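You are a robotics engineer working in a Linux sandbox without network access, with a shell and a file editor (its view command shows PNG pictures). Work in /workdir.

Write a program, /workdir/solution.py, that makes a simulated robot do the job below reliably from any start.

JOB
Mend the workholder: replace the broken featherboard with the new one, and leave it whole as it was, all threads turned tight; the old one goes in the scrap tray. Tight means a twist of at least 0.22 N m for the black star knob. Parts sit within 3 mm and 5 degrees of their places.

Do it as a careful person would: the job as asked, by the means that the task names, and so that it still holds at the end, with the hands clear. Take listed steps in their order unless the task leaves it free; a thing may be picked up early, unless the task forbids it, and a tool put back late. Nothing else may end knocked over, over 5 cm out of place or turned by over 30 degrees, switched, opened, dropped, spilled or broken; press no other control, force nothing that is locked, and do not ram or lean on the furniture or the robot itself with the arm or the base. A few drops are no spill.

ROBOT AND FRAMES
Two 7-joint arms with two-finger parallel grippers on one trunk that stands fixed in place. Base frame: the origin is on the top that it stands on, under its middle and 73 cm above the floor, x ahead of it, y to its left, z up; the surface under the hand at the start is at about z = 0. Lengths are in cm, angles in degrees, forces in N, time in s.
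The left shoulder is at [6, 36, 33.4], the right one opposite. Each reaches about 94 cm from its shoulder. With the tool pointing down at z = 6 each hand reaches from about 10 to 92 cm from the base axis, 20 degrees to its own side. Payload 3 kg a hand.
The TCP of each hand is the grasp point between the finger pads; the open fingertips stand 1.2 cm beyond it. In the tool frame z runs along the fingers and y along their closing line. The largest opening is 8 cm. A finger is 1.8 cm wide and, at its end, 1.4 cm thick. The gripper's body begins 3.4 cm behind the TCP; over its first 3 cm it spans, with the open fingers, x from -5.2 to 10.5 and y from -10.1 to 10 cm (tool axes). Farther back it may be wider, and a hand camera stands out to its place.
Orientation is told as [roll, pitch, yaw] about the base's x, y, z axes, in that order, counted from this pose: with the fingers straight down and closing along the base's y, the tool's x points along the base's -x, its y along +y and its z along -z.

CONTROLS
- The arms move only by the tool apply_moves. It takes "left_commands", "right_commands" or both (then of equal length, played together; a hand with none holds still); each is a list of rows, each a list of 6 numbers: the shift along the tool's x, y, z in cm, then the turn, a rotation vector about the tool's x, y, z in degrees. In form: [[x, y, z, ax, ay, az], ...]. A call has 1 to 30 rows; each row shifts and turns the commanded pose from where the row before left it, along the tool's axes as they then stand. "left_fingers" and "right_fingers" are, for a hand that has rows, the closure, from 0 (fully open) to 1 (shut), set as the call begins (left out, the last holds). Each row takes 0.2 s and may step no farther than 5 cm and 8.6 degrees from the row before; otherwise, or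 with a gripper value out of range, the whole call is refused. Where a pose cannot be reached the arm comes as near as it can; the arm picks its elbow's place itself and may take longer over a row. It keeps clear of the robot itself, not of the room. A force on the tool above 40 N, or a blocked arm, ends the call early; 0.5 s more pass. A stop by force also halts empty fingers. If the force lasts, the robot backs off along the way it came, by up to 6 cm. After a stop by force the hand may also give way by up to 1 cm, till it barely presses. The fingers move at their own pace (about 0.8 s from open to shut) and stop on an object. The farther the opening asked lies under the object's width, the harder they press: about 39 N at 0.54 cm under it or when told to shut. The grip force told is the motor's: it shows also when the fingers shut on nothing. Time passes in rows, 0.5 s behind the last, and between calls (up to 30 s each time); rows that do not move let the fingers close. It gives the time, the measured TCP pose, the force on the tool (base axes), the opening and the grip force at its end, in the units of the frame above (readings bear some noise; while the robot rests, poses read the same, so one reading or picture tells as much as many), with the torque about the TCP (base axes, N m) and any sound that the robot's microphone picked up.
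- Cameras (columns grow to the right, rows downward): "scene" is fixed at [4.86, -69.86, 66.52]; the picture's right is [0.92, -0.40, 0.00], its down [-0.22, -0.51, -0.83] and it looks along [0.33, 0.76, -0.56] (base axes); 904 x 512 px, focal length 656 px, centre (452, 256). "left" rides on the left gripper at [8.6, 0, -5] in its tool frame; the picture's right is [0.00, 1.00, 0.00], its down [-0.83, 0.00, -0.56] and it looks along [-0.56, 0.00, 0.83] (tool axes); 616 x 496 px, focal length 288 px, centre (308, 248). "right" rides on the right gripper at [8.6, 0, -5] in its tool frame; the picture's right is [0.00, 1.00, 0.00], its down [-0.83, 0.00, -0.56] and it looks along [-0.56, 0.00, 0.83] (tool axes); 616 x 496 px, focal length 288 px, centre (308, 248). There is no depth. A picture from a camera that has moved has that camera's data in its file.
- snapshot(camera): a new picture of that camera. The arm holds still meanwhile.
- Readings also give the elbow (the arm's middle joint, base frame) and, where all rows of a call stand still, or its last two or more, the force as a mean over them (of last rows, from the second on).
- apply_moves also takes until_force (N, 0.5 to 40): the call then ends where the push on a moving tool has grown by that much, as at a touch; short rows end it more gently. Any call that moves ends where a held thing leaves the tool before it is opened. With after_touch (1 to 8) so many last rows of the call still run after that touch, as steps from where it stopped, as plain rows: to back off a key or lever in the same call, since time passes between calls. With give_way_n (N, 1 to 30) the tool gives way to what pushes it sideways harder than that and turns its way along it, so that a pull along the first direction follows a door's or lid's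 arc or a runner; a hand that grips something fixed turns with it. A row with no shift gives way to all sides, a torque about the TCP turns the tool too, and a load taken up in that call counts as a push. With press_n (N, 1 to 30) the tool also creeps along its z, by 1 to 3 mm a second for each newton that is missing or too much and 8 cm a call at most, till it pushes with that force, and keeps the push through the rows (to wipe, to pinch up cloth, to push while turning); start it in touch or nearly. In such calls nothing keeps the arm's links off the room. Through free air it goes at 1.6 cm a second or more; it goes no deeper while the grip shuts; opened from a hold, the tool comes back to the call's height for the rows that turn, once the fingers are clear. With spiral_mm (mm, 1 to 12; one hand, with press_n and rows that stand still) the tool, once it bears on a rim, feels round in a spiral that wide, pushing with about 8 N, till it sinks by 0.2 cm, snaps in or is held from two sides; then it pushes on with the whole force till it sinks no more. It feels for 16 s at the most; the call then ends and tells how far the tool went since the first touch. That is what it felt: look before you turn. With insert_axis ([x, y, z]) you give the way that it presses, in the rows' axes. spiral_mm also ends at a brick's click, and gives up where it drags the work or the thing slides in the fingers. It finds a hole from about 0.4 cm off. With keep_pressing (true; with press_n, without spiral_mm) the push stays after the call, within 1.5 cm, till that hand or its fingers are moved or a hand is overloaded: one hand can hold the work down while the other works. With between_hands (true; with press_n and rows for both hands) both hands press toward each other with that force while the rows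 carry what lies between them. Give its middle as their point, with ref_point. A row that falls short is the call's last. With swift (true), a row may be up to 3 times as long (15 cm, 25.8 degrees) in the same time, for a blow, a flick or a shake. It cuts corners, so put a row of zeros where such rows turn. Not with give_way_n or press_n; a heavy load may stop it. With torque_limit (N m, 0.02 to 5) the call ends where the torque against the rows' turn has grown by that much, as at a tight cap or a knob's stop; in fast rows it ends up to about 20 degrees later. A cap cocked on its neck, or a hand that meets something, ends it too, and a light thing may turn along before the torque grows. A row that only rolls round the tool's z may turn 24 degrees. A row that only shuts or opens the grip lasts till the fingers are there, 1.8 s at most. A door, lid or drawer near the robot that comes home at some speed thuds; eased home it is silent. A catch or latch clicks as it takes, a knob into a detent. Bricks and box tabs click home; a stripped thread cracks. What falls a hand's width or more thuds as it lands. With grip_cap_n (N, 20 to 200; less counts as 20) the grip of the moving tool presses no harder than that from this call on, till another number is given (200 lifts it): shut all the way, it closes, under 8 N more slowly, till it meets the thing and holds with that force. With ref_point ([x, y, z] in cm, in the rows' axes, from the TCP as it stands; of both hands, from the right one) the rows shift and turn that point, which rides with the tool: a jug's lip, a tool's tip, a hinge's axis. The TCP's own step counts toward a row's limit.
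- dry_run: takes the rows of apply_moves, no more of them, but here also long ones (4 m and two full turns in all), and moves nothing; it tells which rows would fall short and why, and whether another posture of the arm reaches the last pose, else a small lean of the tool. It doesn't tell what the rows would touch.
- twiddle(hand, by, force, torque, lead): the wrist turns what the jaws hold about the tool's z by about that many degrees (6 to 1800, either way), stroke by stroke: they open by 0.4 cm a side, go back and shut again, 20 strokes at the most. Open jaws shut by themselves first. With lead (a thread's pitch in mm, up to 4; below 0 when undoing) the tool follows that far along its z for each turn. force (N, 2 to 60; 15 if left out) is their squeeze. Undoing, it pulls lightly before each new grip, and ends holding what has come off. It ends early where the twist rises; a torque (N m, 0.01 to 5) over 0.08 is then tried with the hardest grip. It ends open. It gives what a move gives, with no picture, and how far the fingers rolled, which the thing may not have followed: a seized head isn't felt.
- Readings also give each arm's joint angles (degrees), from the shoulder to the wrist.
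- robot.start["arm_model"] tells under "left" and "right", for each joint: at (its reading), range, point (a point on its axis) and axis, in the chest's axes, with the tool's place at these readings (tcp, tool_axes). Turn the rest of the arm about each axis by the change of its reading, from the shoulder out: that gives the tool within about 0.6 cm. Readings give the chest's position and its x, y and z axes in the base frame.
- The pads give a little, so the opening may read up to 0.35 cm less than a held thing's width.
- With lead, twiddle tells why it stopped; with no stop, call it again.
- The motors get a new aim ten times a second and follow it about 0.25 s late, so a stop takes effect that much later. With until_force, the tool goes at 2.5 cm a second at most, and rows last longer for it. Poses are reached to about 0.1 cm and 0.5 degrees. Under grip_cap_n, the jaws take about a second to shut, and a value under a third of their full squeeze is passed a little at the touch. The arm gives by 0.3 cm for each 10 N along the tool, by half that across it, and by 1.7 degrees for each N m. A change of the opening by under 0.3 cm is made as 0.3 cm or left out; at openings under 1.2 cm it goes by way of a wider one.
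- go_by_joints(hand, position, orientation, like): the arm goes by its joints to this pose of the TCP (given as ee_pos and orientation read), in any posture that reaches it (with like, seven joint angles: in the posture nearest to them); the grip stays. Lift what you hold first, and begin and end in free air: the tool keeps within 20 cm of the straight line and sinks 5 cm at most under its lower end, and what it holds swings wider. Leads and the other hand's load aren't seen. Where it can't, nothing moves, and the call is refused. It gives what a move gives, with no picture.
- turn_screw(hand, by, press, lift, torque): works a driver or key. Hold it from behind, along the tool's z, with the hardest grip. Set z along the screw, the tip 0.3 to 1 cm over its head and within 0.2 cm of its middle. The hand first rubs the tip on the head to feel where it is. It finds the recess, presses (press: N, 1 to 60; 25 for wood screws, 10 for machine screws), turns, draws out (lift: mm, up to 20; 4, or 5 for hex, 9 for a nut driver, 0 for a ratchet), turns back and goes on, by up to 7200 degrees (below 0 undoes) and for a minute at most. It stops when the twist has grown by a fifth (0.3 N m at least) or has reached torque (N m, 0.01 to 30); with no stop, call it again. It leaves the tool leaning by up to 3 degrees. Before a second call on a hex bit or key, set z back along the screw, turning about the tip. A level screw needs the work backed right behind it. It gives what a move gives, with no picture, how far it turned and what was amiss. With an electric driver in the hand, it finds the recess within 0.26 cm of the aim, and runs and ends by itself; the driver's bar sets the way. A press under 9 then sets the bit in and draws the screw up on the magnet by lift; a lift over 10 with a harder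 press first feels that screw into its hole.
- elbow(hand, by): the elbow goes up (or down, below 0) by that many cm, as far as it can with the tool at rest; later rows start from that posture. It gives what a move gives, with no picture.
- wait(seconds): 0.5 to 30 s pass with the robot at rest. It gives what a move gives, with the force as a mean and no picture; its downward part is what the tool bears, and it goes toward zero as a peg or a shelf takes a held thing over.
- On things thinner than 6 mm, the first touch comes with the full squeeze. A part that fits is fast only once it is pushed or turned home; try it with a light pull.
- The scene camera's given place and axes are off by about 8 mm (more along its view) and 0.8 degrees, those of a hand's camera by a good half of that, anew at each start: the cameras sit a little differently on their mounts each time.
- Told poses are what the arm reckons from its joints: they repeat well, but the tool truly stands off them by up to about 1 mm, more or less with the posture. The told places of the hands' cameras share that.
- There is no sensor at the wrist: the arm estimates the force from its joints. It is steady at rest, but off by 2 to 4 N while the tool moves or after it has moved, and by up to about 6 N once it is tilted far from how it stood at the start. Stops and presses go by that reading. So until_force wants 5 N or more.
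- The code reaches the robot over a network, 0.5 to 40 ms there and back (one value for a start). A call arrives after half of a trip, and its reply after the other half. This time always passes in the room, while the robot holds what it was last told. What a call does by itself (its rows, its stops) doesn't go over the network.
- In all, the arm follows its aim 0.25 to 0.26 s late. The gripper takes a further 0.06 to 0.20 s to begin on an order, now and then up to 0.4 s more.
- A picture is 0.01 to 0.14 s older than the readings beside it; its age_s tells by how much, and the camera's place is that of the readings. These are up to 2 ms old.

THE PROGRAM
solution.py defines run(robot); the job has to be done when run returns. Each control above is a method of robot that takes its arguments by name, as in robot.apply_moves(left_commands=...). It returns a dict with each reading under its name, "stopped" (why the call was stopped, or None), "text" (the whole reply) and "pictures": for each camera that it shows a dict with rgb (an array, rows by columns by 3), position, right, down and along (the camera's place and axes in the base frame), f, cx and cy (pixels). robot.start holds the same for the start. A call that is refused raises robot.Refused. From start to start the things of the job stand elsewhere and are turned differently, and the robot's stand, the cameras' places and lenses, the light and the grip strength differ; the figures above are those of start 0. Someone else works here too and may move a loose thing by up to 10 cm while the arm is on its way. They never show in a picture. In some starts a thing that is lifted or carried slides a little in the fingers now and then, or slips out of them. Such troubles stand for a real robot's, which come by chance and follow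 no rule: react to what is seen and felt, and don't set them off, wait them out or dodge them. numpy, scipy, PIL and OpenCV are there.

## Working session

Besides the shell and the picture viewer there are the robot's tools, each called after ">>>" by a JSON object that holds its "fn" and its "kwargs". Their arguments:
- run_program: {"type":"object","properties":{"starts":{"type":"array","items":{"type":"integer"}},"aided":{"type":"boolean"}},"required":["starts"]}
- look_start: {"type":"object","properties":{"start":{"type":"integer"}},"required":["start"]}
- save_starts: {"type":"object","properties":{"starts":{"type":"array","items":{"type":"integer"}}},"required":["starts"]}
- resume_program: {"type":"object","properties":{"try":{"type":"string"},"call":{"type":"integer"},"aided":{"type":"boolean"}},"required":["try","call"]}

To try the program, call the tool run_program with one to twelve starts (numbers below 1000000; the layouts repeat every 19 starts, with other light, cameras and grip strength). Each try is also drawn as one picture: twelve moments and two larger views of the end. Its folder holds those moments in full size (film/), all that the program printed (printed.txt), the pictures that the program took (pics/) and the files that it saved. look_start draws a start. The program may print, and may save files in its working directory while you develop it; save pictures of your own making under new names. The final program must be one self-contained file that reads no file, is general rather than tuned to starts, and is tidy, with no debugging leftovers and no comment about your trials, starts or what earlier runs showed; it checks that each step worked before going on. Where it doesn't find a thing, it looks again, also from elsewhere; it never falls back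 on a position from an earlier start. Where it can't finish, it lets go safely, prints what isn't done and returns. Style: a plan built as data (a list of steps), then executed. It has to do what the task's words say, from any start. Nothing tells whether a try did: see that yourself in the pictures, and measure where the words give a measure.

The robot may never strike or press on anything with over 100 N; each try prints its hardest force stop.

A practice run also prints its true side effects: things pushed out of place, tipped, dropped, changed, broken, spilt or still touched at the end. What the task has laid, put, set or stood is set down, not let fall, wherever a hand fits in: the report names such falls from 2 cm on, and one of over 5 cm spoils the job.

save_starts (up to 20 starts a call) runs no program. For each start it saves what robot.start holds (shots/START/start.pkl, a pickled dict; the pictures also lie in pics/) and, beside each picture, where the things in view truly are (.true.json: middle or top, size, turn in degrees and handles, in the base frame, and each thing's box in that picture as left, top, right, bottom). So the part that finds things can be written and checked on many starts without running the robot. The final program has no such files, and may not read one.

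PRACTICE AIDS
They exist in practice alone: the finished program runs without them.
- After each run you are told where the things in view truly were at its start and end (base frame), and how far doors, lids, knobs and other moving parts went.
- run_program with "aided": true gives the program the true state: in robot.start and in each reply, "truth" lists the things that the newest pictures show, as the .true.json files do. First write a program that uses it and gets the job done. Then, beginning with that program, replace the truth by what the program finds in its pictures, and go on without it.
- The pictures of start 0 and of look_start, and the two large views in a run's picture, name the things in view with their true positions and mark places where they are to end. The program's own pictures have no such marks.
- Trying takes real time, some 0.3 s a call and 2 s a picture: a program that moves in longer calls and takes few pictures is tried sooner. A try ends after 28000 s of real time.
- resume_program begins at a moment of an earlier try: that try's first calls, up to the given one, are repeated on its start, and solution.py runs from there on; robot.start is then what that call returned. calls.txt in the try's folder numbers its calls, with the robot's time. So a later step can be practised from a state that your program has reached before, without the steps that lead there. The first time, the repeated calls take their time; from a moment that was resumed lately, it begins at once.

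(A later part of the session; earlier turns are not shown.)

```bash
cd /workdir; ls; ls dev dev/src; wc -l dev/src/*.py; cat dev/build.sh
```

```text
dev
layouts.txt
m.png
m0.png
m1.png
pics
runs
shots
solution.py
start0
dev:
base.py
build.sh
bundle.pkl
bundle.py
calls.py
colstat.py
data.py
e1.py
e2.py
e3.py
e4.py
e5.py
e6.py
e7.py
ed.py
harness.py
lay.pkl
lg.sh
lib.py
mklay.py
mont.py
mount0.pkl
mount1.pkl
mount11.pkl
mount2.pkl
mount3.pkl
mount4.pkl
mount6.pkl
mount9.pkl
ortho.py
ov.sh
plansim.py
rect.py
src
src_v1
src_v2
t1.py
t10.py
t11.py
t2.py
t3.py
t4.py
t5.py
t6.py
t7.py
t8.py
t9.py

dev/src:
a_geometry.py
b_vision.py
c_arm.py
d_scene.py
e_job.py
  340 dev/src/a_geometry.py
  300 dev/src/b_vision.py
  207 dev/src/c_arm.py
  324 dev/src/d_scene.py
  583 dev/src/e_job.py
 1754 total
#!/bin/sh
cd /workdir
if [ "$1" = final ]; then cat dev/src/[a-z]_*.py > solution.py; else cat dev/src/[a-z]_*.py dev/harness.py > solution.py; fi
python3 -c "import ast;ast.parse(open('solution.py').read())" && wc -l solution.py
```

```bash
cd /workdir; cat dev/src/a_geometry.py; cat dev/src/c_arm.py
```

```text
"""Mend the workholder: swap the broken featherboard for the new one.

Lengths are in cm, angles in degrees and forces in N. A pose is a 4 x 4 matrix.
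A part's own frame lies on its underside, midway between its holes, with x toward
the feathers. The workholder's frame lies on the table, midway between the studs.
"""
import itertools
from dataclasses import dataclass
from functools import cached_property

import cv2
import numpy as np
from scipy.spatial.transform import Rotation


# ---------------------------------------------------------------- geometry

def pose(x=0.0, y=0.0, z=0.0, yaw=0.0, pitch=0.0, roll=0.0):
    result = np.eye(4)
    result[:3, :3] = Rotation.from_euler("xyz", (roll, pitch, yaw), degrees=True).as_matrix()
    result[:3, 3] = x, y, z
    return result


def twists(steps):
    """Poses from rows of a shift and a rotation vector."""
    steps = np.asarray(steps, float)
    result = np.tile(np.eye(4), steps.shape[:-1] + (1, 1))
    result[..., :3, :3] = Rotation.from_rotvec(steps[..., 3:], degrees=True).as_matrix()
    result[..., :3, 3] = steps[..., :3]
    return result


def step_between(start, end):
    """The shift and the rotation vector that lead from start to end, in start's axes."""
    step = inverse(start) @ end
    return np.r_[step[:3, 3], Rotation.from_matrix(step[:3, :3]).as_rotvec(degrees=True)]


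def inverse(frame):
    return np.linalg.inv(frame)


def placed(frame, points):
    return np.asarray(points) @ frame[:3, :3].T + frame[:3, 3]


def shifted(frame, x=0.0, y=0.0, z=0.0):
    return pose(x, y, z) @ frame


def turned(frame, pivot, yaw, z=0.0):
    """A pose turned about the upright line through pivot, and raised."""
    return pose(*pivot[:2], z, yaw) @ pose(*-np.asarray(pivot[:2])) @ frame


def placed_at_each(frames, points):
    return points @ frames[:, :3, :3].transpose(0, 2, 1) + frames[:, None, :3, 3]


def grid(*ranges):
    return np.array(list(itertools.product(*ranges)), float)


def span(reach, step):
    return np.arange(-reach, reach + step / 2, step)


def disc(centre, radius, step, but=()):
    """Points on the table within radius of centre, but not next to certain others."""
    x, y = np.meshgrid(span(radius, step), span(radius, step))
    points = np.c_[x.ravel(), y.ravel()] + centre[:2]
    inside = length(points - centre[:2]) <= radius + 1e-6
    for other in but:
        inside &= length(points - other[:2]) > 2.2
    return at_height(points[inside], 0)


def length(vectors):
    return np.linalg.norm(vectors, axis=-1)


def unit(vectors):
    return vectors / length(vectors)[..., None]


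def heading(vector):
    return np.degrees(np.arctan2(vector[..., 1], vector[..., 0]))


def wrapped(angle, period=360.0):
    return (angle + period / 2) % period - period / 2


def lean(frame):
    """The angle between a frame's z and straight up."""
    return np.degrees(np.arccos(np.clip(frame[..., 2, 2], -1, 1)))


def apart(first, second):
    """The level distance between two poses."""
    return float(np.linalg.norm(first[:2, 3] - second[:2, 3]))


def rectangle(x0, x1, y0, y1):
    return np.array([(x0, y0), (x1, y0), (x1, y1), (x0, y1)], float)


def circle(radius, x=0.0, y=0.0, count=24, ripple=0.0):
    """A round outline, or with a ripple a six-pointed star."""
    angle = np.arange(count) * 2 * np.pi / count
    reach = radius + ripple * np.cos(6 * angle)
    return np.c_[x + reach * np.cos(angle), y + reach * np.sin(angle)]


def along_outline(outline, spacing):
    """Points, tangents and outward normals round an anticlockwise outline."""
    points, tangents = [], []
    for start, end in zip(outline, np.roll(outline, -1, axis=0)):
        count = int(np.ceil(np.linalg.norm(end - start) / spacing))
        points.extend(start + (end - start) * (i + 0.5) / count for i in range(count))
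        tangents.extend([unit(end - start)] * count)
    tangents = np.array(tangents)
    return np.array(points), tangents, tangents[:, ::-1] * (1, -1)


def at_height(points, z):
    return np.c_[points, np.full(len(points), float(z))]


def block(outline, low, high):
    """A convex prism as rows (normal, offset); inside, normal . point + offset < 0."""
    points, _, normals = along_outline(outline, 1e9)
    sides = np.c_[at_height(normals, 0), -(normals * points).sum(1)]
    return np.vstack([sides, (0, 0, 1, -high), (0, 0, -1, low)])


def blocks_at(frame, blocks):
    back = inverse(frame)
    return [planes @ back for planes in blocks]


def clearance(points, blocks):
    """How far the points keep outside the blocks; below 0 one of them cuts into one."""
    columns = np.vstack([points.T, np.ones(len(points))])
    return min((planes @ columns).max(0).min() for planes in blocks)


def first_hit(rays, blocks):
    """How many times its length each ray from the origin runs before it meets a block."""
    columns = rays.reshape(-1, 3).T
    depth = np.full(columns.shape[1], 1e4)
    for planes in blocks:
        rate = planes[:, :3] @ columns + 1e-9
        reach = -planes[:, 3:] / rate
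        enter = np.where(rate < 0, reach, 0).max(0)
        leave = np.where(rate > 0, reach, np.inf).min(0)
        depth = np.where(leave > np.maximum(enter, 0), np.minimum(depth, enter), depth)
    return depth.reshape(rays.shape[:-1])


class Ground:
    """The height of whatever stands on the table round a centre."""
    SKY = 1e4

    def __init__(self, blocks, centre, reach, cell=0.2):
        self.corner, self.cell = centre[:2] - reach, cell
        x, y = np.meshgrid(span(reach, cell), span(reach, cell), indexing="ij")
        rays = np.dstack([x, y, np.full(x.shape, -self.SKY)])
        depth = first_hit(rays, blocks_at(inverse(pose(*centre[:2], self.SKY)), blocks))
        self.heights = np.maximum(self.SKY * (1 - depth), 0).astype(np.float32)

    def cells(self, points):
        cells = np.clip((points[..., :2] - self.corner) / self.cell + 0.5, 0, len(self.heights) - 1).astype(int)
        return cells[..., 0], cells[..., 1]

    def under(self, points):
        return self.heights[self.cells(points)]

    def lift_for(self, points):
        """How far each set of points has to rise to rest on the ground."""
        return (self.under(points) - points[..., 2]).max(-1)

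    def room_round(self, points):
        """How much bare table lies round each set of points."""
        room = cv2.distanceTransform((self.heights < 0.1).astype(np.uint8), cv2.DIST_L2, 5)
        return self.cell * room[self.cells(points)].min(-1)


# ---------------------------------------------------------------- shapes

class Shape:
    """What the cameras and the planner know of a rigid thing."""

    def __init__(self):
        self.edges = np.zeros((0, 4, 3))   # point, tangent, normals of the two faces
        self.skin = np.zeros((0, 2, 3))    # point, normal: where its colour shows
        self.blocks = []

    def line(self, outline, z, up=1, spacing=0.5, walled=False):
        """Adds an edge that runs round an outline on a face, or round the face."""
        points, tangents, normals = along_outline(outline, spacing)
        cap = np.tile((0.0, 0.0, up), (len(points), 1))
        wall = at_height(normals, 0) if walled else cap
        edges = np.stack([at_height(points, z), at_height(tangents, 0), cap, wall], 1)
        self.edges = np.concatenate([self.edges, edges])
        return self

    def paint(self, points, normals):
        skin = np.stack(np.broadcast_arrays(points, np.asarray(normals, float)), 1)
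        self.skin = np.concatenate([self.skin, skin])
        return self

    def prism(self, outline, low, high, spacing=0.5, core=None, painted=None):
        """Adds a prism; core is a convex stand-in for its outline, painted its coloured line."""
        self.line(outline, high, 1, spacing, True).line(outline, low, -1, spacing, True)
        self.blocks.append(block(outline if core is None else core, low, high))
        if painted is not None:
            points, _, _ = along_outline(painted, 4 * spacing)
            self.paint(at_height(points, high), (0, 0, 1)).paint(at_height(points, low), (0, 0, -1))
        return self

    def holes(self, places, radius, low, high):
        for x in places:
            rim = circle(radius, x, count=12)
            self.line(rim, high).line(rim, low, -1)
        return self

    def add(self, other, frame):
        """Takes in another shape, placed at frame."""
        edges, skin = other.edges @ frame[:3, :3].T, other.skin @ frame[:3, :3].T
        edges[:, 0] += frame[:3, 3]
        skin[:, 0] += frame[:3, 3]
        self.edges = np.concatenate([self.edges, edges])
        self.skin = np.concatenate([self.skin, skin])
        self.blocks += blocks_at(frame, other.blocks)
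        return self

    def points(self, frame):
        return placed(frame, self.edges[:, 0])


STUDS = (-4.0, 4.0)
STUD_TOP = 8.35
PITCH = 0.125
TRAY_FLOOR = 0.4


def board_shape():
    outline = np.array([(-6.5, -2.7), (10.65, -2.7), (13.35, 2.7), (-6.5, 2.7)])
    shape = Shape().prism(outline, 0, 1.4, painted=rectangle(-5.7, 6.0, -1.7, 1.7))
    return shape.holes(STUDS, 0.45, 0, 1.4)


def spacer_shape():
    shape = Shape().prism(rectangle(-6, 6, -2, 2), 0, 2, painted=rectangle(-5.3, 5.3, -1.2, 1.2))
    return shape.holes(STUDS, 0.45, 0, 2)


def washer_shape():
    shape = Shape().prism(circle(1.4), 0, 0.8, core=circle(1.45, count=8), painted=circle(1, count=10))
    points, _, normals = along_outline(circle(1.4, count=10), 1)
    return shape.paint(at_height(points, 0.4), at_height(normals, 0)).holes([0], 0.5, 0, 0.8)


def knob_shape():
    star = circle(1.79, count=48, ripple=0.3)
    shape = Shape().prism(star, 1.38, 2.7, core=circle(2.15, count=6), painted=circle(1.2, count=12))
    hub = circle(1.1, count=20)
    shape.line(hub, 0, -1, walled=True).blocks.append(block(circle(1.1, count=8), 0, 1.38))
    points, _, normals = along_outline(circle(1.6, count=10), 2)
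    return shape.paint(at_height(points, 2.05), at_height(normals, 0))


def plate_shape():
    shape = Shape().prism(rectangle(-9, 16, -6, 6), 0, 1.8, 0.7, painted=rectangle(-8.3, 15.3, -5.7, 5.4))
    shape.line(rectangle(5.5, 11.55, -5.42, -3.6), 1.8, spacing=0.4)
    for x, y in itertools.product((-7.5, 14.53), (-4.5, 4.5)):
        shape.line(circle(0.4, x, y, 10), 1.8)
    return shape


def tray_shape():
    shape = Shape().prism(rectangle(-12, 12, -5.5, 5.5), 0, 3, 0.8)
    walls = ((-12, 12, -5.5, -5.2), (-12, 12, 5.2, 5.5), (-12, -11.7, -5.5, 5.5), (11.7, 12, -5.5, 5.5))
    shape.blocks = [block(rectangle(*wall), 0, 3) for wall in walls]
    shape.blocks.append(block(rectangle(-12, 12, -5.5, 5.5), 0, TRAY_FLOOR))
    floor, _, _ = along_outline(rectangle(-10.5, 10.5, -4, 4), 2)
    return shape.paint(at_height(floor, 2), (0, 0, 1))


def leaflet_shape():
    """A card tent, of which only the printed face is matched."""
    face = Shape().line(rectangle(-21, 21, 0, 29.7), 0, spacing=1.5)
    face.paint(grid((-20.4, -10, 0, 10, 20.4), (1, 6, 13, 20, 24), [0]), (0, 0, 1))
    shape = Shape().add(face, pose(0, -9.65, roll=63.2))
    tent = block(np.array([(-9.65, 0), (9.65, 0), (3.75, 26.5)]), -21, 21)
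    shape.blocks = blocks_at(pose(yaw=90, roll=90), [tent])
    return shape


@dataclass(eq=False)
class Kind:
    """A sort of thing: its shape, its colour and its symmetry."""
    shape: Shape
    red: tuple              # range of log(red / green)
    blue: tuple             # range of log(blue / green)
    light: tuple            # range of log(brightness / that of the surroundings)
    period: float = 360.0   # the turn about z that leaves it as it was
    rolls: tuple = (0,)     # the turns about x at which it can lie

    @cached_property
    def size(self):
        """How far it reaches from its origin."""
        return float(np.linalg.norm(self.shape.edges[:, 0, :2], axis=1).max())

    @cached_property
    def middle(self):
        points = self.shape.edges[:, 0]
        return (points.min(0) + points.max(0)) / 2

    @cached_property
    def rests(self):
        """Its poses when it lies on the table in each way that it can."""
        frames = [pose(roll=roll) for roll in self.rolls]
        return [shifted(frame, z=-self.shape.points(frame)[:, 2].min()) for frame in frames]


ANY = (-9.0, 9.0)
BOARD_ROLLS = (0, 180, 90, -90)
PLATE = Kind(plate_shape(), (-0.3, 0.08), (-0.45, -0.1), ANY)
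LEAFLET = Kind(leaflet_shape(), (0.0, 0.2), (-0.25, 0.0), (-0.15, 9.0))
TRAY = Kind(tray_shape(), (0.45, 1.6), (-0.45, 0.0), ANY, 180)
NEW_BOARD = Kind(board_shape(), (-0.05, 0.3), (-0.5, -0.05), (0.25, 9.0), 360, BOARD_ROLLS)
OLD_BOARD = Kind(board_shape(), (0.1, 0.33), (-0.33, -0.1), (-9.0, 0.3), 360, BOARD_ROLLS)
ORANGE_BOARD = Kind(board_shape(), (0.5, 1.6), (-1.6, -0.3), ANY, 360, BOARD_ROLLS)
SPACER = Kind(spacer_shape(), (0.38, 0.75), (-0.55, -0.15), (-9.0, 0.2), 180, (0, 90))
WASHER = Kind(washer_shape(), (0.15, 1.1), (-3.0, -0.6), ANY, 0, (0, 90))
KNOB = Kind(knob_shape(), (-0.05, 0.22), (-0.22, 0.1), (-9.0, -0.15), 60, (0, 60, 90, 180))
ASSEMBLY = Kind(Shape().add(PLATE.shape, pose()).add(ORANGE_BOARD.shape, pose(z=5.2)), ANY, ANY, ANY)


# ---------------------------------------------------------------- the arms

DOWN = pose(pitch=180)     # the tool with its fingers straight down
WRIST_BACK = 20.7          # the wrist's centre lies this far behind the TCP
WRIST_SIDE = 8.8           # and this far toward the shoulder
UPPER_ARM = 32.7
FOREARM = 39.3
MIDDLE_ROLL = -45.0        # the middle of the last joint's range


class Trouble(Exception):
    """Something did not go as planned; the step may be tried again."""


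def body_points():
    """Points on the gripper's body, its camera and the wrist, in tool axes."""
    layers = [at_height(grid(np.linspace(-5.2, 4, 7), np.linspace(-10.1, 10.1, 15)), -4.1),
              at_height(grid(np.linspace(5, 10.5, 5), (-2.5, 0, 2.5)), -3.4)]
    for z in (-7, -11):
        layers.append(at_height(along_outline(rectangle(-5.2, 4, -10.1, 10.1), 2.5)[0], z))
        layers.append(at_height(rectangle(6, 10.5, -2.5, 2.5), z))
    return np.vstack(layers + [at_height(circle(9, count=14), z) for z in (-14, -20, -26, -32)])


def finger_points(opening):
    thickness = ((1.2, 1.4), (0.4, 1.6), (-0.5, 1.9), (-1.5, 2.5), (-2.8, 2.8))
    return np.array([(x, side * (opening / 2 + share * thick), z) for z, thick in thickness
                     for x in (-0.9, 0, 0.9) for share in (0, 0.5, 1) for side in (-1, 1)])


BODY = body_points()


def camera_of(picture):
    frame = pose(*picture["position"])
    frame[:3, :3] = Rotation.from_matrix(np.c_[picture["right"], picture["down"], picture["along"]]).as_matrix()
    return frame


def line_to(start, goal, stride, turn=7.5):
    """Poses on the straight way to the goal, at most a stride and a turn apart."""
    step = step_between(start, goal)
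    count = int(np.ceil(max(np.linalg.norm(step[:3]) / stride, np.linalg.norm(step[3:]) / turn, 1e-6)))
    return [start @ twists(step * (i + 1) / count) for i in range(count)]


class Arm:
    """One arm with its hand and camera. The aim is the pose that it was last told."""

    def __init__(self, robot, side):
        self.robot, self.side, self.reply = robot, side, robot.start
        self.sense = 1 if side == "left" else -1
        self.shoulder = np.add(robot.start["chest position"], robot.start["arm_model"][side]["point"][1])
        self.aim = self.tool
        self.lens = inverse(self.tool) @ camera_of(robot.start["pictures"][side])
        self.mount = np.eye(4)
        self.calibrated = False
        self.home_bearing = self.joint_like(self.tool)[1]
        self.home_joints = self.read("joint angles")
        self.part = None       # what the hand holds
        self.grasp = None      # its pose in tool axes
        self.pinch = 0.0       # and the opening at which it was gripped
        self.balked = []       # the places that it has failed to reach

    def read(self, name):
        return np.array(self.reply[f"{self.side}_{name}"], float)

    @property
    def tool(self):
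        roll, pitch, yaw = self.read("orientation")
        return pose(*self.read("ee_pos"), yaw, pitch, roll) @ DOWN

    @property
    def opening(self):
        return float(self.read("grip_width"))

    def joint_like(self, tool):
        """Radius, bearing and height from the shoulder, the last joint's roll, and the tool's tilt."""
        offset = tool[..., :2, 3] - self.shoulder[:2]
        tilt = unit(np.cross((0, 0, -1), tool[..., :3, 2]) + 1e-12) * (180 - lean(tool))[..., None]
        yaw = heading(Rotation.from_rotvec(-tilt, degrees=True).apply(-tool[..., :3, 0]))
        roll = MIDDLE_ROLL + wrapped(self.sense * (yaw - heading(offset)) - MIDDLE_ROLL)
        return np.array([length(offset), heading(offset), tool[..., 2, 3], roll, tilt[..., 0], tilt[..., 1]])

    def tool_at(self, radius, bearing, z, roll, tilt_x=0.0, tilt_y=0.0):
        tool = twists((0, 0, 0, tilt_x, tilt_y, 0)) @ pose(yaw=bearing + self.sense * roll) @ DOWN
        tool[:3, 3] = placed(pose(*self.shoulder[:2], z, bearing), (radius, 0, 0))
        return tool

    def lookout(self, swing=0.0, roll=0.0, tilt=22.0):
        """A pose high over the table in front of the arm's base; as it is, also the place to rest."""
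        bearing = self.home_bearing - self.sense * swing
        return self.tool_at(36, bearing, 56, roll, *placed(pose(yaw=bearing), (0, tilt, 0))[:2])

    def stretch(self, tool):
        """0 where the arm reaches with ease, 1 where it meets a limit or the trunk."""
        ahead = tool[..., :3, 2]
        wrist = tool[..., :3, 3] - WRIST_BACK * ahead - self.shoulder
        centre = wrist - WRIST_SIDE * unit(wrist - ahead * (wrist * ahead).sum(-1)[..., None])
        distance, outward = length(centre), unit(wrist[..., :2])
        fold = np.arccos(np.clip((distance ** 2 + FOREARM ** 2 - UPPER_ARM ** 2) / (2 * distance * FOREARM), -1, 1))
        pitch = np.arcsin((outward * ahead[..., :2]).sum(-1))
        bend = 90 + np.degrees(np.arcsin(centre[..., 2] / distance) - fold - pitch)
        along = np.clip(-outward @ self.shoulder[:2], 0, length(wrist[..., :2]))
        trunk = length(self.shoulder[:2] + along[..., None] * outward)
        limits = ((24 - distance) / 6, (distance - 66) / 4.7, (10 - bend) / 22, (14 - trunk) / 9,
                  (np.abs(heading(wrist)) - 100) / 30)
        return np.maximum(np.max(limits, axis=0), 0)

    def strain(self, tool):
        """As stretch, but also for the roll of the last joint."""
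        return np.maximum(self.stretch(tool), (np.abs(self.joint_like(tool)[3] - MIDDLE_ROLL) - 105) / 45)

    def sweep(self, start, goal, stride):
        """Poses from start to goal on the way round the shoulder."""
        first, last = self.joint_like(start), self.joint_like(goal)
        fine = [self.tool_at(*(first + (last - first) * share)) for share in np.linspace(0, 1, 7)]
        steps = np.array([step_between(a, b) for a, b in zip(fine, fine[1:])])
        need = max(np.linalg.norm(steps[:, :3], axis=1).max() / stride, np.linalg.norm(steps[:, 3:], axis=1).max() / 8)
        count = int(np.ceil(6 * need + 1e-6))
        return [self.tool_at(*(first + (last - first) * (i + 1) / count)) for i in range(count)]

    def call(self, control, **arguments):
        """Uses a control of this arm; gives why it stopped, or an empty string."""
        self.reply = getattr(self.robot, control)(hand=self.side, **arguments)
        self.aim = self.tool
        return self.reply["stopped"] or ""

    def follow(self, path, **options):
        """Moves through the poses; gives why it stopped, or an empty string."""
        for first in range(0, len(path), 30):
            poses = [self.aim] + list(path[first:first + 30])
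            rows = [np.round(step_between(a, b), 5).tolist() for a, b in zip(poses, poses[1:])]
            self.reply = self.robot.apply_moves(**{f"{self.side}_commands": rows}, **options)
            stopped = self.reply["stopped"] or ("out of reach" if "out of reach" in self.reply["text"] else "")
            if "on the row's line" in stopped:
                way = unit(poses[-1][:3, 3] - poses[0][:3, 3] + 1e-9)
                self.aim = shifted(poses[0], *way * ((self.tool - poses[0])[:3, 3] @ way))
            elif stopped or "press_n" in options:
                self.aim = self.tool
            else:
                self.aim = poses[-1]
            if stopped:
                return stopped
        return ""

    def glide(self, goal, stride=2.0, **options):
        return self.follow(line_to(self.aim, goal, stride), **options)

    def fingers(self, opening):
        self.follow([self.aim], **{f"{self.side}_fingers": float(np.clip(1 - opening / 8, 0, 1))})

    def press(self, force, path=None, **options):
        """Pushes straight down with a force, at rest or along a path."""
        return self.follow(path or [self.aim] * 10, press_n=force, insert_axis=(-self.aim[2, :3]).tolist(), **options)

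    def settle(self):
        """In free air, lets the reading correct the aim; tells whether the hand got there."""
        miss = step_between(self.aim, self.tool)
        arrived = np.linalg.norm(miss[:3]) < 1.0 and np.linalg.norm(miss[3:]) < 4
        self.aim = self.aim @ twists(0.4 * miss) if arrived else self.tool
        return arrived

    @property
    def twisted(self):
        """Whether the elbow has swung far aside."""
        return abs(self.read("joint angles")[2]) > 75

    def raise_elbow(self):
        """Brings the elbow back up where it has begun to swing aside."""
        outward = unit(self.tool[:2, 3] - self.shoulder[:2])
        offset = self.read("elbow")[:2] - self.shoulder[:2]
        if abs(outward[0] * offset[1] - outward[1] * offset[0]) > 12 and self.stretch(self.aim) < 0.3:
            self.call("elbow", by=20)

    def untwist(self):
        """High in free air, takes a posture like the one at the start."""
        self.call("go_by_joints", position=self.read("ee_pos").tolist(),
                  orientation=self.read("orientation").tolist(), like=self.home_joints.tolist())

    def look(self, blocks=(), with_part=True):
        """A view from the hand's camera, in which the fingers and the blocks hide what lies behind."""
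        picture = self.robot.snapshot(camera=self.side)["pictures"][self.side]
        told = camera_of(picture)
        view = View(picture, told @ self.mount)
        view.tool = told @ inverse(self.lens)
        view.own = self.in_the_way(view.tool, with_part)
        return view.veil(view.own + list(blocks))

    def share_in_sight(self, tool, points, blocks):
        """The share of the points that the camera would see from this pose."""
        camera = tool @ self.lens
        rays = placed(inverse(camera), points)
        picture = self.robot.start["pictures"][self.side]
        framed = (np.abs(rays[:, :2]) * picture["f"] < 0.93 * rays[:, 2:] * (picture["cx"], picture["cy"])).all(1)
        blocks = blocks_at(inverse(camera), blocks + self.in_the_way(tool))
        return float((framed & (first_hit(rays, blocks) > 0.95)).mean())

    def in_the_way(self, tool, with_part=True):
        """The blocks of the fingers and of what they hold, as far as they hide things from the camera."""
        blocks = [block(rectangle(-1.3, 1.3, *sorted((side * self.opening / 2, side * 14))), -4, 1.4)
                  for side in (-1, 1)]
        if self.part and with_part:
            blocks += blocks_at(self.grasp, self.part.kind.shape.blocks)
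        return blocks_at(tool, blocks)
```

```bash
cd /workdir; cat dev/src/d_scene.py
```

```text
# ---------------------------------------------------------------- the things of the job

HOVER = 13.5               # height of the TCP between moves, clear of the whole stack
LOWEST_OVER_STUDS = 3.97   # any lower, and the gripper's body meets the studs
LEVEL = 4.0                # the lean up to which a part lies level
NO_WAY = 100.0             # the cost of what cannot be done

STUD_BLOCKS = [block(rectangle(x - 0.8, x + 0.8, -0.8, 0.8), 0, STUD_TOP) for x in STUDS]
FULL_STACK = [block(rectangle(-6.5, 13.4, -2.7, 2.7), 0, 6.6), block(rectangle(-6.2, 6.2, -2.2, 2.2), 0, 10.1)]
TRUNK = [block(circle(7, count=8), 0, 100)]


@dataclass(eq=False)
class Thing:
    """Something on the table, with its pose as last seen."""
    name: str
    kind: Kind
    frame: np.ndarray = None
    on_studs: bool = False

    @property
    def middle(self):
        return placed(self.frame, self.kind.middle)

    def blocks(self):
        return [] if self.frame is None else blocks_at(self.frame, self.kind.shape.blocks)


@dataclass(eq=False)
class Part(Thing):
    """A part of the workholder, and how the fingers take it."""
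    seat: np.ndarray = None   # its place in the workholder's frame
    waist: float = 0.0        # height of the middle of the gripped faces
    hold: float = 0.0         # height of the TCP in the plain grip
    turns: int = 2            # how many ways round it can be gripped
    shifts: tuple = (0.0,)    # where along its x it can be gripped
    fussy: bool = False       # whether it goes on the studs only in a plain grip
    berth: np.ndarray = None  # the place on the table that is kept free for it

    def width(self, grasp):
        return float(np.ptp(self.kind.shape.points(grasp)[:, 1]))

    @cached_property
    def grips(self):
        """The poses that the tool can have in the part's frame, and their costs: 0 for a plain grip."""
        pinches = [(0.0, pose(yaw=360 * turn / self.turns)) for turn in range(self.turns)]
        if self.kind is KNOB:
            pinches += [(1.5, frame @ pose(yaw=30)) for _, frame in pinches]
        elif self.kind is not WASHER:
            pinches += [(1.5, frame @ pose(roll=90)) for _, frame in pinches]
        tilts = [(0.01 * abs(tilt), pose(pitch=180 + tilt)) for tilt in range(-180, 180, 15)]
        depths = [(3 * abs(back), pose(z=self.waist - self.hold - back)) for back in (0, 0.3, 0.65, 1, -0.6)]
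        spots = [(0.4 * abs(x), pose(x, z=self.waist)) for x in self.shifts]
        ways = list(itertools.product(spots, pinches, tilts, depths))
        return (np.array([np.linalg.multi_dot([frame for _, frame in way]) for way in ways]),
                np.array([sum(cost for cost, _ in way) for way in ways]))


@dataclass(eq=False)
class Hold:
    """A way to take a part: with which arm, and the part's pose in its tool's axes."""
    cost: float
    arm: Arm
    grasp: np.ndarray
    plain: bool


def make_parts():
    board = dict(waist=0.7, shifts=(0.0, 2.0, 4.0, 7.0, -2.0, -4.0))
    parts = [
        Part("broken featherboard", OLD_BOARD, seat=pose(z=1.8), hold=1.75, **board),
        Part("new featherboard", NEW_BOARD, seat=pose(z=1.8), hold=1.75, fussy=True, **board),
        Part("spacer", SPACER, seat=pose(z=3.2), waist=1.0, hold=1.6, shifts=(0.0, 3.0, -3.0)),
        Part("orange featherboard", ORANGE_BOARD, seat=pose(z=5.2), hold=1.4, **board),
    ]
    for end, x in zip(("rear", "front"), STUDS):
        parts.append(Part(f"{end} washer", WASHER, seat=pose(x, z=6.6), waist=0.4, hold=1.35, turns=24))
        parts.append(Part(f"{end} knob", KNOB, seat=pose(x, z=7.4), waist=2.05, hold=2.2, turns=6, fussy=True))
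    for part in parts:
        part.on_studs = part.kind is not NEW_BOARD
    return {part.name: part for part in parts}


def hovering(tool):
    return shifted(tool, z=max(HOVER - tool[2, 3], 2.0))


def by_cost(options):
    return sorted(options, key=lambda option: option[0])


def cheapest(options, extra):
    """The option for which its own cost, listed with it in rising order, plus extra is least."""
    best = (NO_WAY, None)
    for cost, option in options:
        if cost >= best[0]:
            break
        best = min(best, (cost + extra(option), option), key=lambda pair: pair[0])
    return best


class Scene:
    """Where everything is, and where the hands can go."""

    def __init__(self, arms):
        self.arms = arms
        self.plate = Thing("workholder", PLATE)
        self.leaflet = Thing("leaflet", LEAFLET)
        self.tray = Thing("scrap tray", TRAY)
        self.parts = make_parts()
        self.clutter = []      # blocks where something unknown was felt
        self.measurer = None   # the arm that last measured the workholder; the arms disagree a little

    def seat(self, part):
        return self.plate.frame @ part.seat

    def locate(self, thing, frame):
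        """Notes where a thing is; what is on the studs goes with the workholder."""
        if thing is self.plate:
            for part in self.parts.values():
                if part.on_studs:
                    part.frame = frame @ (part.seat if part.frame is None else inverse(thing.frame) @ part.frame)
        thing.frame = frame

    def in_place(self, part):
        return part.on_studs and part.frame[2, 3] < part.seat[2, 3] + 0.3

    def in_tray(self, part):
        points = part.kind.shape.points(inverse(self.tray.frame) @ part.frame)
        return bool((np.abs(points) < (12.2, 5.7, 3.0)).all())

    def blocks(self, but=None, workholder=True):
        """The blocks of everything on the table, but for one thing and perhaps the workholder."""
        left_out = [but] + [arm.part for arm in self.arms]
        things = [self.leaflet, self.tray] + [part for part in self.parts.values() if workholder or not part.on_studs]
        blocks = [planes for thing in things if thing not in left_out for planes in thing.blocks()]
        if workholder and self.plate.frame is not None and but is not self.plate:
            blocks += self.plate.blocks() + blocks_at(self.plate.frame, STUD_BLOCKS)
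        return blocks

    def twins(self, thing):
        """Where the things are that look just like this one."""
        return [other.middle for other in self.parts.values() if other.kind is thing.kind and other is not thing]

    def robot_blocks(self, arm):
        """What of the robot itself this arm has to keep away from."""
        blocks = list(TRUNK)
        for other in self.arms:
            blocks.append(block(circle(9 if other is arm else 11, *other.shoulder[:2], 8), 0, 45))
            if arm and other is not arm:
                blocks.append(block(circle(14, *other.lookout()[:2, 3], 8), 52, 100))
        return blocks

    @staticmethod
    def hindrance(arm, tool, opening, blocks, lowest=0.1):
        """The cost of having the hand at a pose and on the way to it: 0 if easy, NO_WAY if it cannot be."""
        way = np.array([tool, hovering(tool), tool @ pose(z=-3)])
        strain = arm.strain(way[:2]).max()
        fingers = placed(tool, finger_points(opening))
        if strain > 1 or fingers[:, 2].min() < lowest:
            return NO_WAY
        body = placed_at_each(way, BODY).reshape(-1, 3)
        body_gap, finger_gap = min(clearance(body, blocks), body[:, 2].min()), clearance(fingers, blocks)
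        if body_gap < 0.2 or finger_gap < -0.3:
            return NO_WAY
        balked = sum(np.linalg.norm(place - tool[:2, 3]) < 4 for place in arm.balked)
        return 4 * strain ** 2 + 2 * max(0, 2 - body_gap) + 6 * max(0, 0.6 - finger_gap) + 5 * balked

    def holds(self, part, frame, on_studs, margin=5.0):
        """The ways to take the part at frame that cost at most a margin more than the best, in order."""
        tools, odd = part.grips
        placings = frame @ tools
        slant, skew = 180 - lean(placings), np.degrees(np.arcsin(np.clip(np.abs(placings[:, 2, 1]), 0, 1)))
        backward = (part.kind.period == 360) & (tools[:, 0, 0] > 0)
        costs = odd + 0.14 * slant + 0.1 * skew + 0.7 * backward
        usable = (odd == 0) if on_studs else (slant < 53) & (skew < 12 + 2 * part.kind.size)
        blocks = {arm: self.blocks(part, not on_studs) + self.robot_blocks(arm) for arm in self.arms}
        holds, best = [], NO_WAY
        for i in sorted(np.flatnonzero(usable), key=costs.__getitem__):
            if costs[i] > best + margin:
                break
            if clearance(placed(tools[i], BODY), part.kind.shape.blocks) < 0.3:
                continue
            grasp = inverse(tools[i])
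            for arm in self.arms:
                cost = costs[i] + 2 * (not arm.calibrated) + 0.5 * (arm is not self.measurer)
                cost += self.hindrance(arm, placings[i], part.width(grasp) + 1.2, blocks[arm])
                if cost < NO_WAY:
                    holds.append(Hold(cost, arm, grasp, odd[i] == 0))
                    best = min(best, cost)
        return sorted(holds, key=lambda hold: hold.cost)

    def places(self, part, target, rest=np.eye(4)):
        """The poses at which the part may end on the studs, in the tray or on the table, with their costs."""
        if target == "studs":
            yaws = np.arange(0, 360, part.kind.period or 15)
            return [(2.0 * (part.kind is SPACER and yaw > 0), self.seat(part) @ pose(yaw=yaw)) for yaw in yaws]
        if target == "tray":
            return [(abs(x), self.tray.frame @ pose(x, yaw=yaw) @ pose(-part.kind.middle[0], z=TRAY_FLOOR) @ lying)
                    for x in (0, 0.8, -0.8) for yaw in (0, 180) for lying in part.kind.rests[:2]]
        yaws = np.arange(0, 360, 30) if lean(rest) > LEVEL or part.kind.size > 5 else np.arange(0, 360, 60)
        spots = grid(span(42, 2) + 3, np.arange(-32, 25, 2), [0], [0], [0], yaws)
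        spots = spots[length(spots[:, :2] - (3, 0)) < 43]
        frames = self.plate.frame @ twists(spots) @ rest
        points = placed_at_each(frames, part.kind.shape.edges[::7, 0])
        kept = [planes for other in self.parts.values() if other.on_studs and other is not part
                and other.berth is not None for planes in blocks_at(other.berth, other.kind.shape.blocks)]
        ground = Ground(self.blocks(part) + self.robot_blocks(None) + self.clutter + kept, self.plate.middle, 60, 0.6)
        room = ground.room_round(points)
        costs = (0.06 * length(spots[:, :2]) + 0.3 * np.abs(np.sin(np.radians(spots[:, 5])))
                 + 0.1 * np.maximum(spots[:, 1], 0) + 0.6 * np.maximum(5.5 - room, 0))
        usable = (room > 3) & (points[..., 0].min(1) > 8)
        return [(costs[i], frames[i]) for i in np.argsort(costs) if usable[i]]

    def berth(self, arm, part, grasp, target, places):
        """The best of the places for a part held with this grasp: (cost, place)."""
        blocks = self.blocks(part, target != "studs") + self.robot_blocks(arm)
        if target != "studs":
            blocks += blocks_at(self.plate.frame, FULL_STACK)
        opening = part.width(grasp) + (0.7 if target == "tray" else 1.2)
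        if not places:
            return NO_WAY, None
        costs, frames = (np.array(column) for column in zip(*places))
        tools = frames @ inverse(grasp)
        strain = arm.strain(tools)
        usable = np.flatnonzero((strain < 1) & (lean(tools) > 125))
        least = costs + 4 * strain ** 2
        cost, best = cheapest(((least[i], i) for i in usable[np.argsort(least[usable])]),
                              lambda i: costs[i] - least[i] + self.hindrance(arm, tools[i], opening, blocks, -0.7))
        return (cost, frames[best]) if cost < NO_WAY / 2 else (NO_WAY, None)

    def reserve(self, parts):
        """Keeps a place on the table for each part, so that the small ones leave room for the large."""
        for part in sorted(parts, key=lambda part: -part.kind.size):
            places = self.places(part, "table")
            hold = self.direct(part, self.holds(part, part.frame, True), "table", places)[1]
            part.berth = hold and self.berth(hold.arm, part, hold.grasp, "table", places)[1]

    def direct(self, part, holds, target, places):
        """The best of the holds for taking the part straight to one of the places: (cost, hold)."""
        options = [(hold.cost, hold) for hold in holds if hold.plain or not (part.fussy and target == "studs")]
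        return cheapest(options, lambda hold: self.berth(hold.arm, part, hold.grasp, target, places)[0])

    def route(self, part, target):
        """The hold to take the part with, and the places to put it down at on the way, if that is needed."""
        tipped = lean(part.frame)
        if tipped > LEVEL and not part.on_studs and not (target == "tray" and tipped > 180 - LEVEL):
            return self.righting(part)
        holds, places = self.holds(part, part.frame, part.on_studs), self.places(part, target)
        cost, hold = self.direct(part, holds, target, places)
        if target == "table" or cost < 7:
            return hold, None

        def by_way_of(frame):
            first = self.direct(part, holds[:6], "table", [(0.0, frame)])[0]
            return first if first >= NO_WAY else first + self.direct(
                part, self.holds(part, frame, False, 1.5), target, places)[0]

        rest = part.kind.rests[int(tipped > 90)]
        longer, stopover = cheapest(self.places(part, "table", rest)[:4500:23], by_way_of)
        if longer + 3 < cost:
            return self.direct(part, holds[:6], "table", [(0.0, stopover)])[1], [(0.0, stopover)]
        return hold, None

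    def righting(self, part):
        """The hold and the places on the table that leave a toppled part most nearly upright."""
        tools = np.array([pose(pitch=pitch, roll=roll) @ DOWN for pitch, roll in grid(span(50, 2.5), span(40, 5))])
        body = placed_at_each(tools, BODY)[..., 2].min(1)
        options = []
        for hold in self.holds(part, part.frame, False, 12):
            frames = tools @ hold.grasp
            underside = placed_at_each(frames, part.kind.shape.edges[::3, 0])[..., 2].min(1)
            fingers = placed_at_each(tools, finger_points(part.width(hold.grasp) + 1.2))[..., 2].min(1)
            floor = np.minimum(underside, fingers)
            left = lean(frames) if 180 in part.kind.rolls else 90 - np.abs(90 - lean(frames))
            costs = 0.3 * left + 0.1 * (180 - lean(tools)) + 2 * np.maximum(2 + floor - body, 0)
            costs += NO_WAY * ((body < floor + 0.5) | (fingers < underside - 0.6) | (lean(tools) < 127))
            best = costs.argmin()
            options.append((hold.cost + costs[best], (hold, shifted(frames[best], z=-floor[best]))))
        for _, (hold, rest) in by_cost(options)[:12]:
            places = self.places(part, "table", shifted(rest, *-rest[:2, 3]))
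            if self.berth(hold.arm, part, hold.grasp, "table", places)[1] is not None:
                return hold, places
        return None, None

    def viewpoint(self, arm, thing, wish):
        """A pose near the wished one from which the hand's camera sees the thing well: (cost, pose)."""
        hiding = self.blocks(thing, workholder=thing is not self.plate)
        blocks = self.blocks() + self.robot_blocks(arm)
        points = thing.kind.shape.points(thing.frame)
        points = points[points[:, 2] > points[:, 2].mean() - 0.01][::3]
        aside = (0, 5, -5, 10, -10, 17, -17)
        moves = grid(aside, aside, (0, 6, 14), (0, 40, -40, 90, -90, 180))
        costs = 0.1 * np.linalg.norm(moves[:, :3], axis=1) + 0.01 * np.abs(moves[:, 3])
        options = ((costs[i], shifted(turned(wish, wish[:3, 3], moves[i, 3]), *moves[i, :3]))
                   for i in np.argsort(costs))

        def extra(tool):
            cost = self.hindrance(arm, tool, arm.opening, blocks)
            return cost if cost >= NO_WAY else cost + 10 * max(0, 0.75 - arm.share_in_sight(tool, points, hiding))

        return cheapest(options, extra)

    def path(self, arm, goal):
        """Poses that lead up, round the shoulder at the lowest clear height, and down to the goal."""
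        blocks = self.blocks() + self.robot_blocks(arm)
        points = np.vstack([BODY, finger_points(arm.opening)])
        if arm.part:
            points = np.vstack([points, arm.part.kind.shape.points(arm.grasp)])
        stride = 3.0 if arm.part else 4.0
        wanted = min(min(clearance(placed(tool, points), blocks) for tool in (arm.aim, goal)) - 0.1, 1.5)
        options = []
        for height in (0, HOVER, 17, 22, 30, 38):
            start, end = (shifted(tool, z=max(height - tool[2, 3], 0)) for tool in (arm.aim, goal))
            middle = arm.sweep(start, end, stride)
            gap = min(clearance(placed(tool, points), blocks) for tool in middle)
            rise, fall = (line_to(a, b, stride) if a[2, 3] != b[2, 3] else []
                          for a, b in ((arm.aim, start), (end, goal)))
            options.append((max(wanted - gap, 0) + 0.001 * height, rise + middle + fall))
            if gap >= wanted:
                break
        return by_cost(options)[0][1]
```

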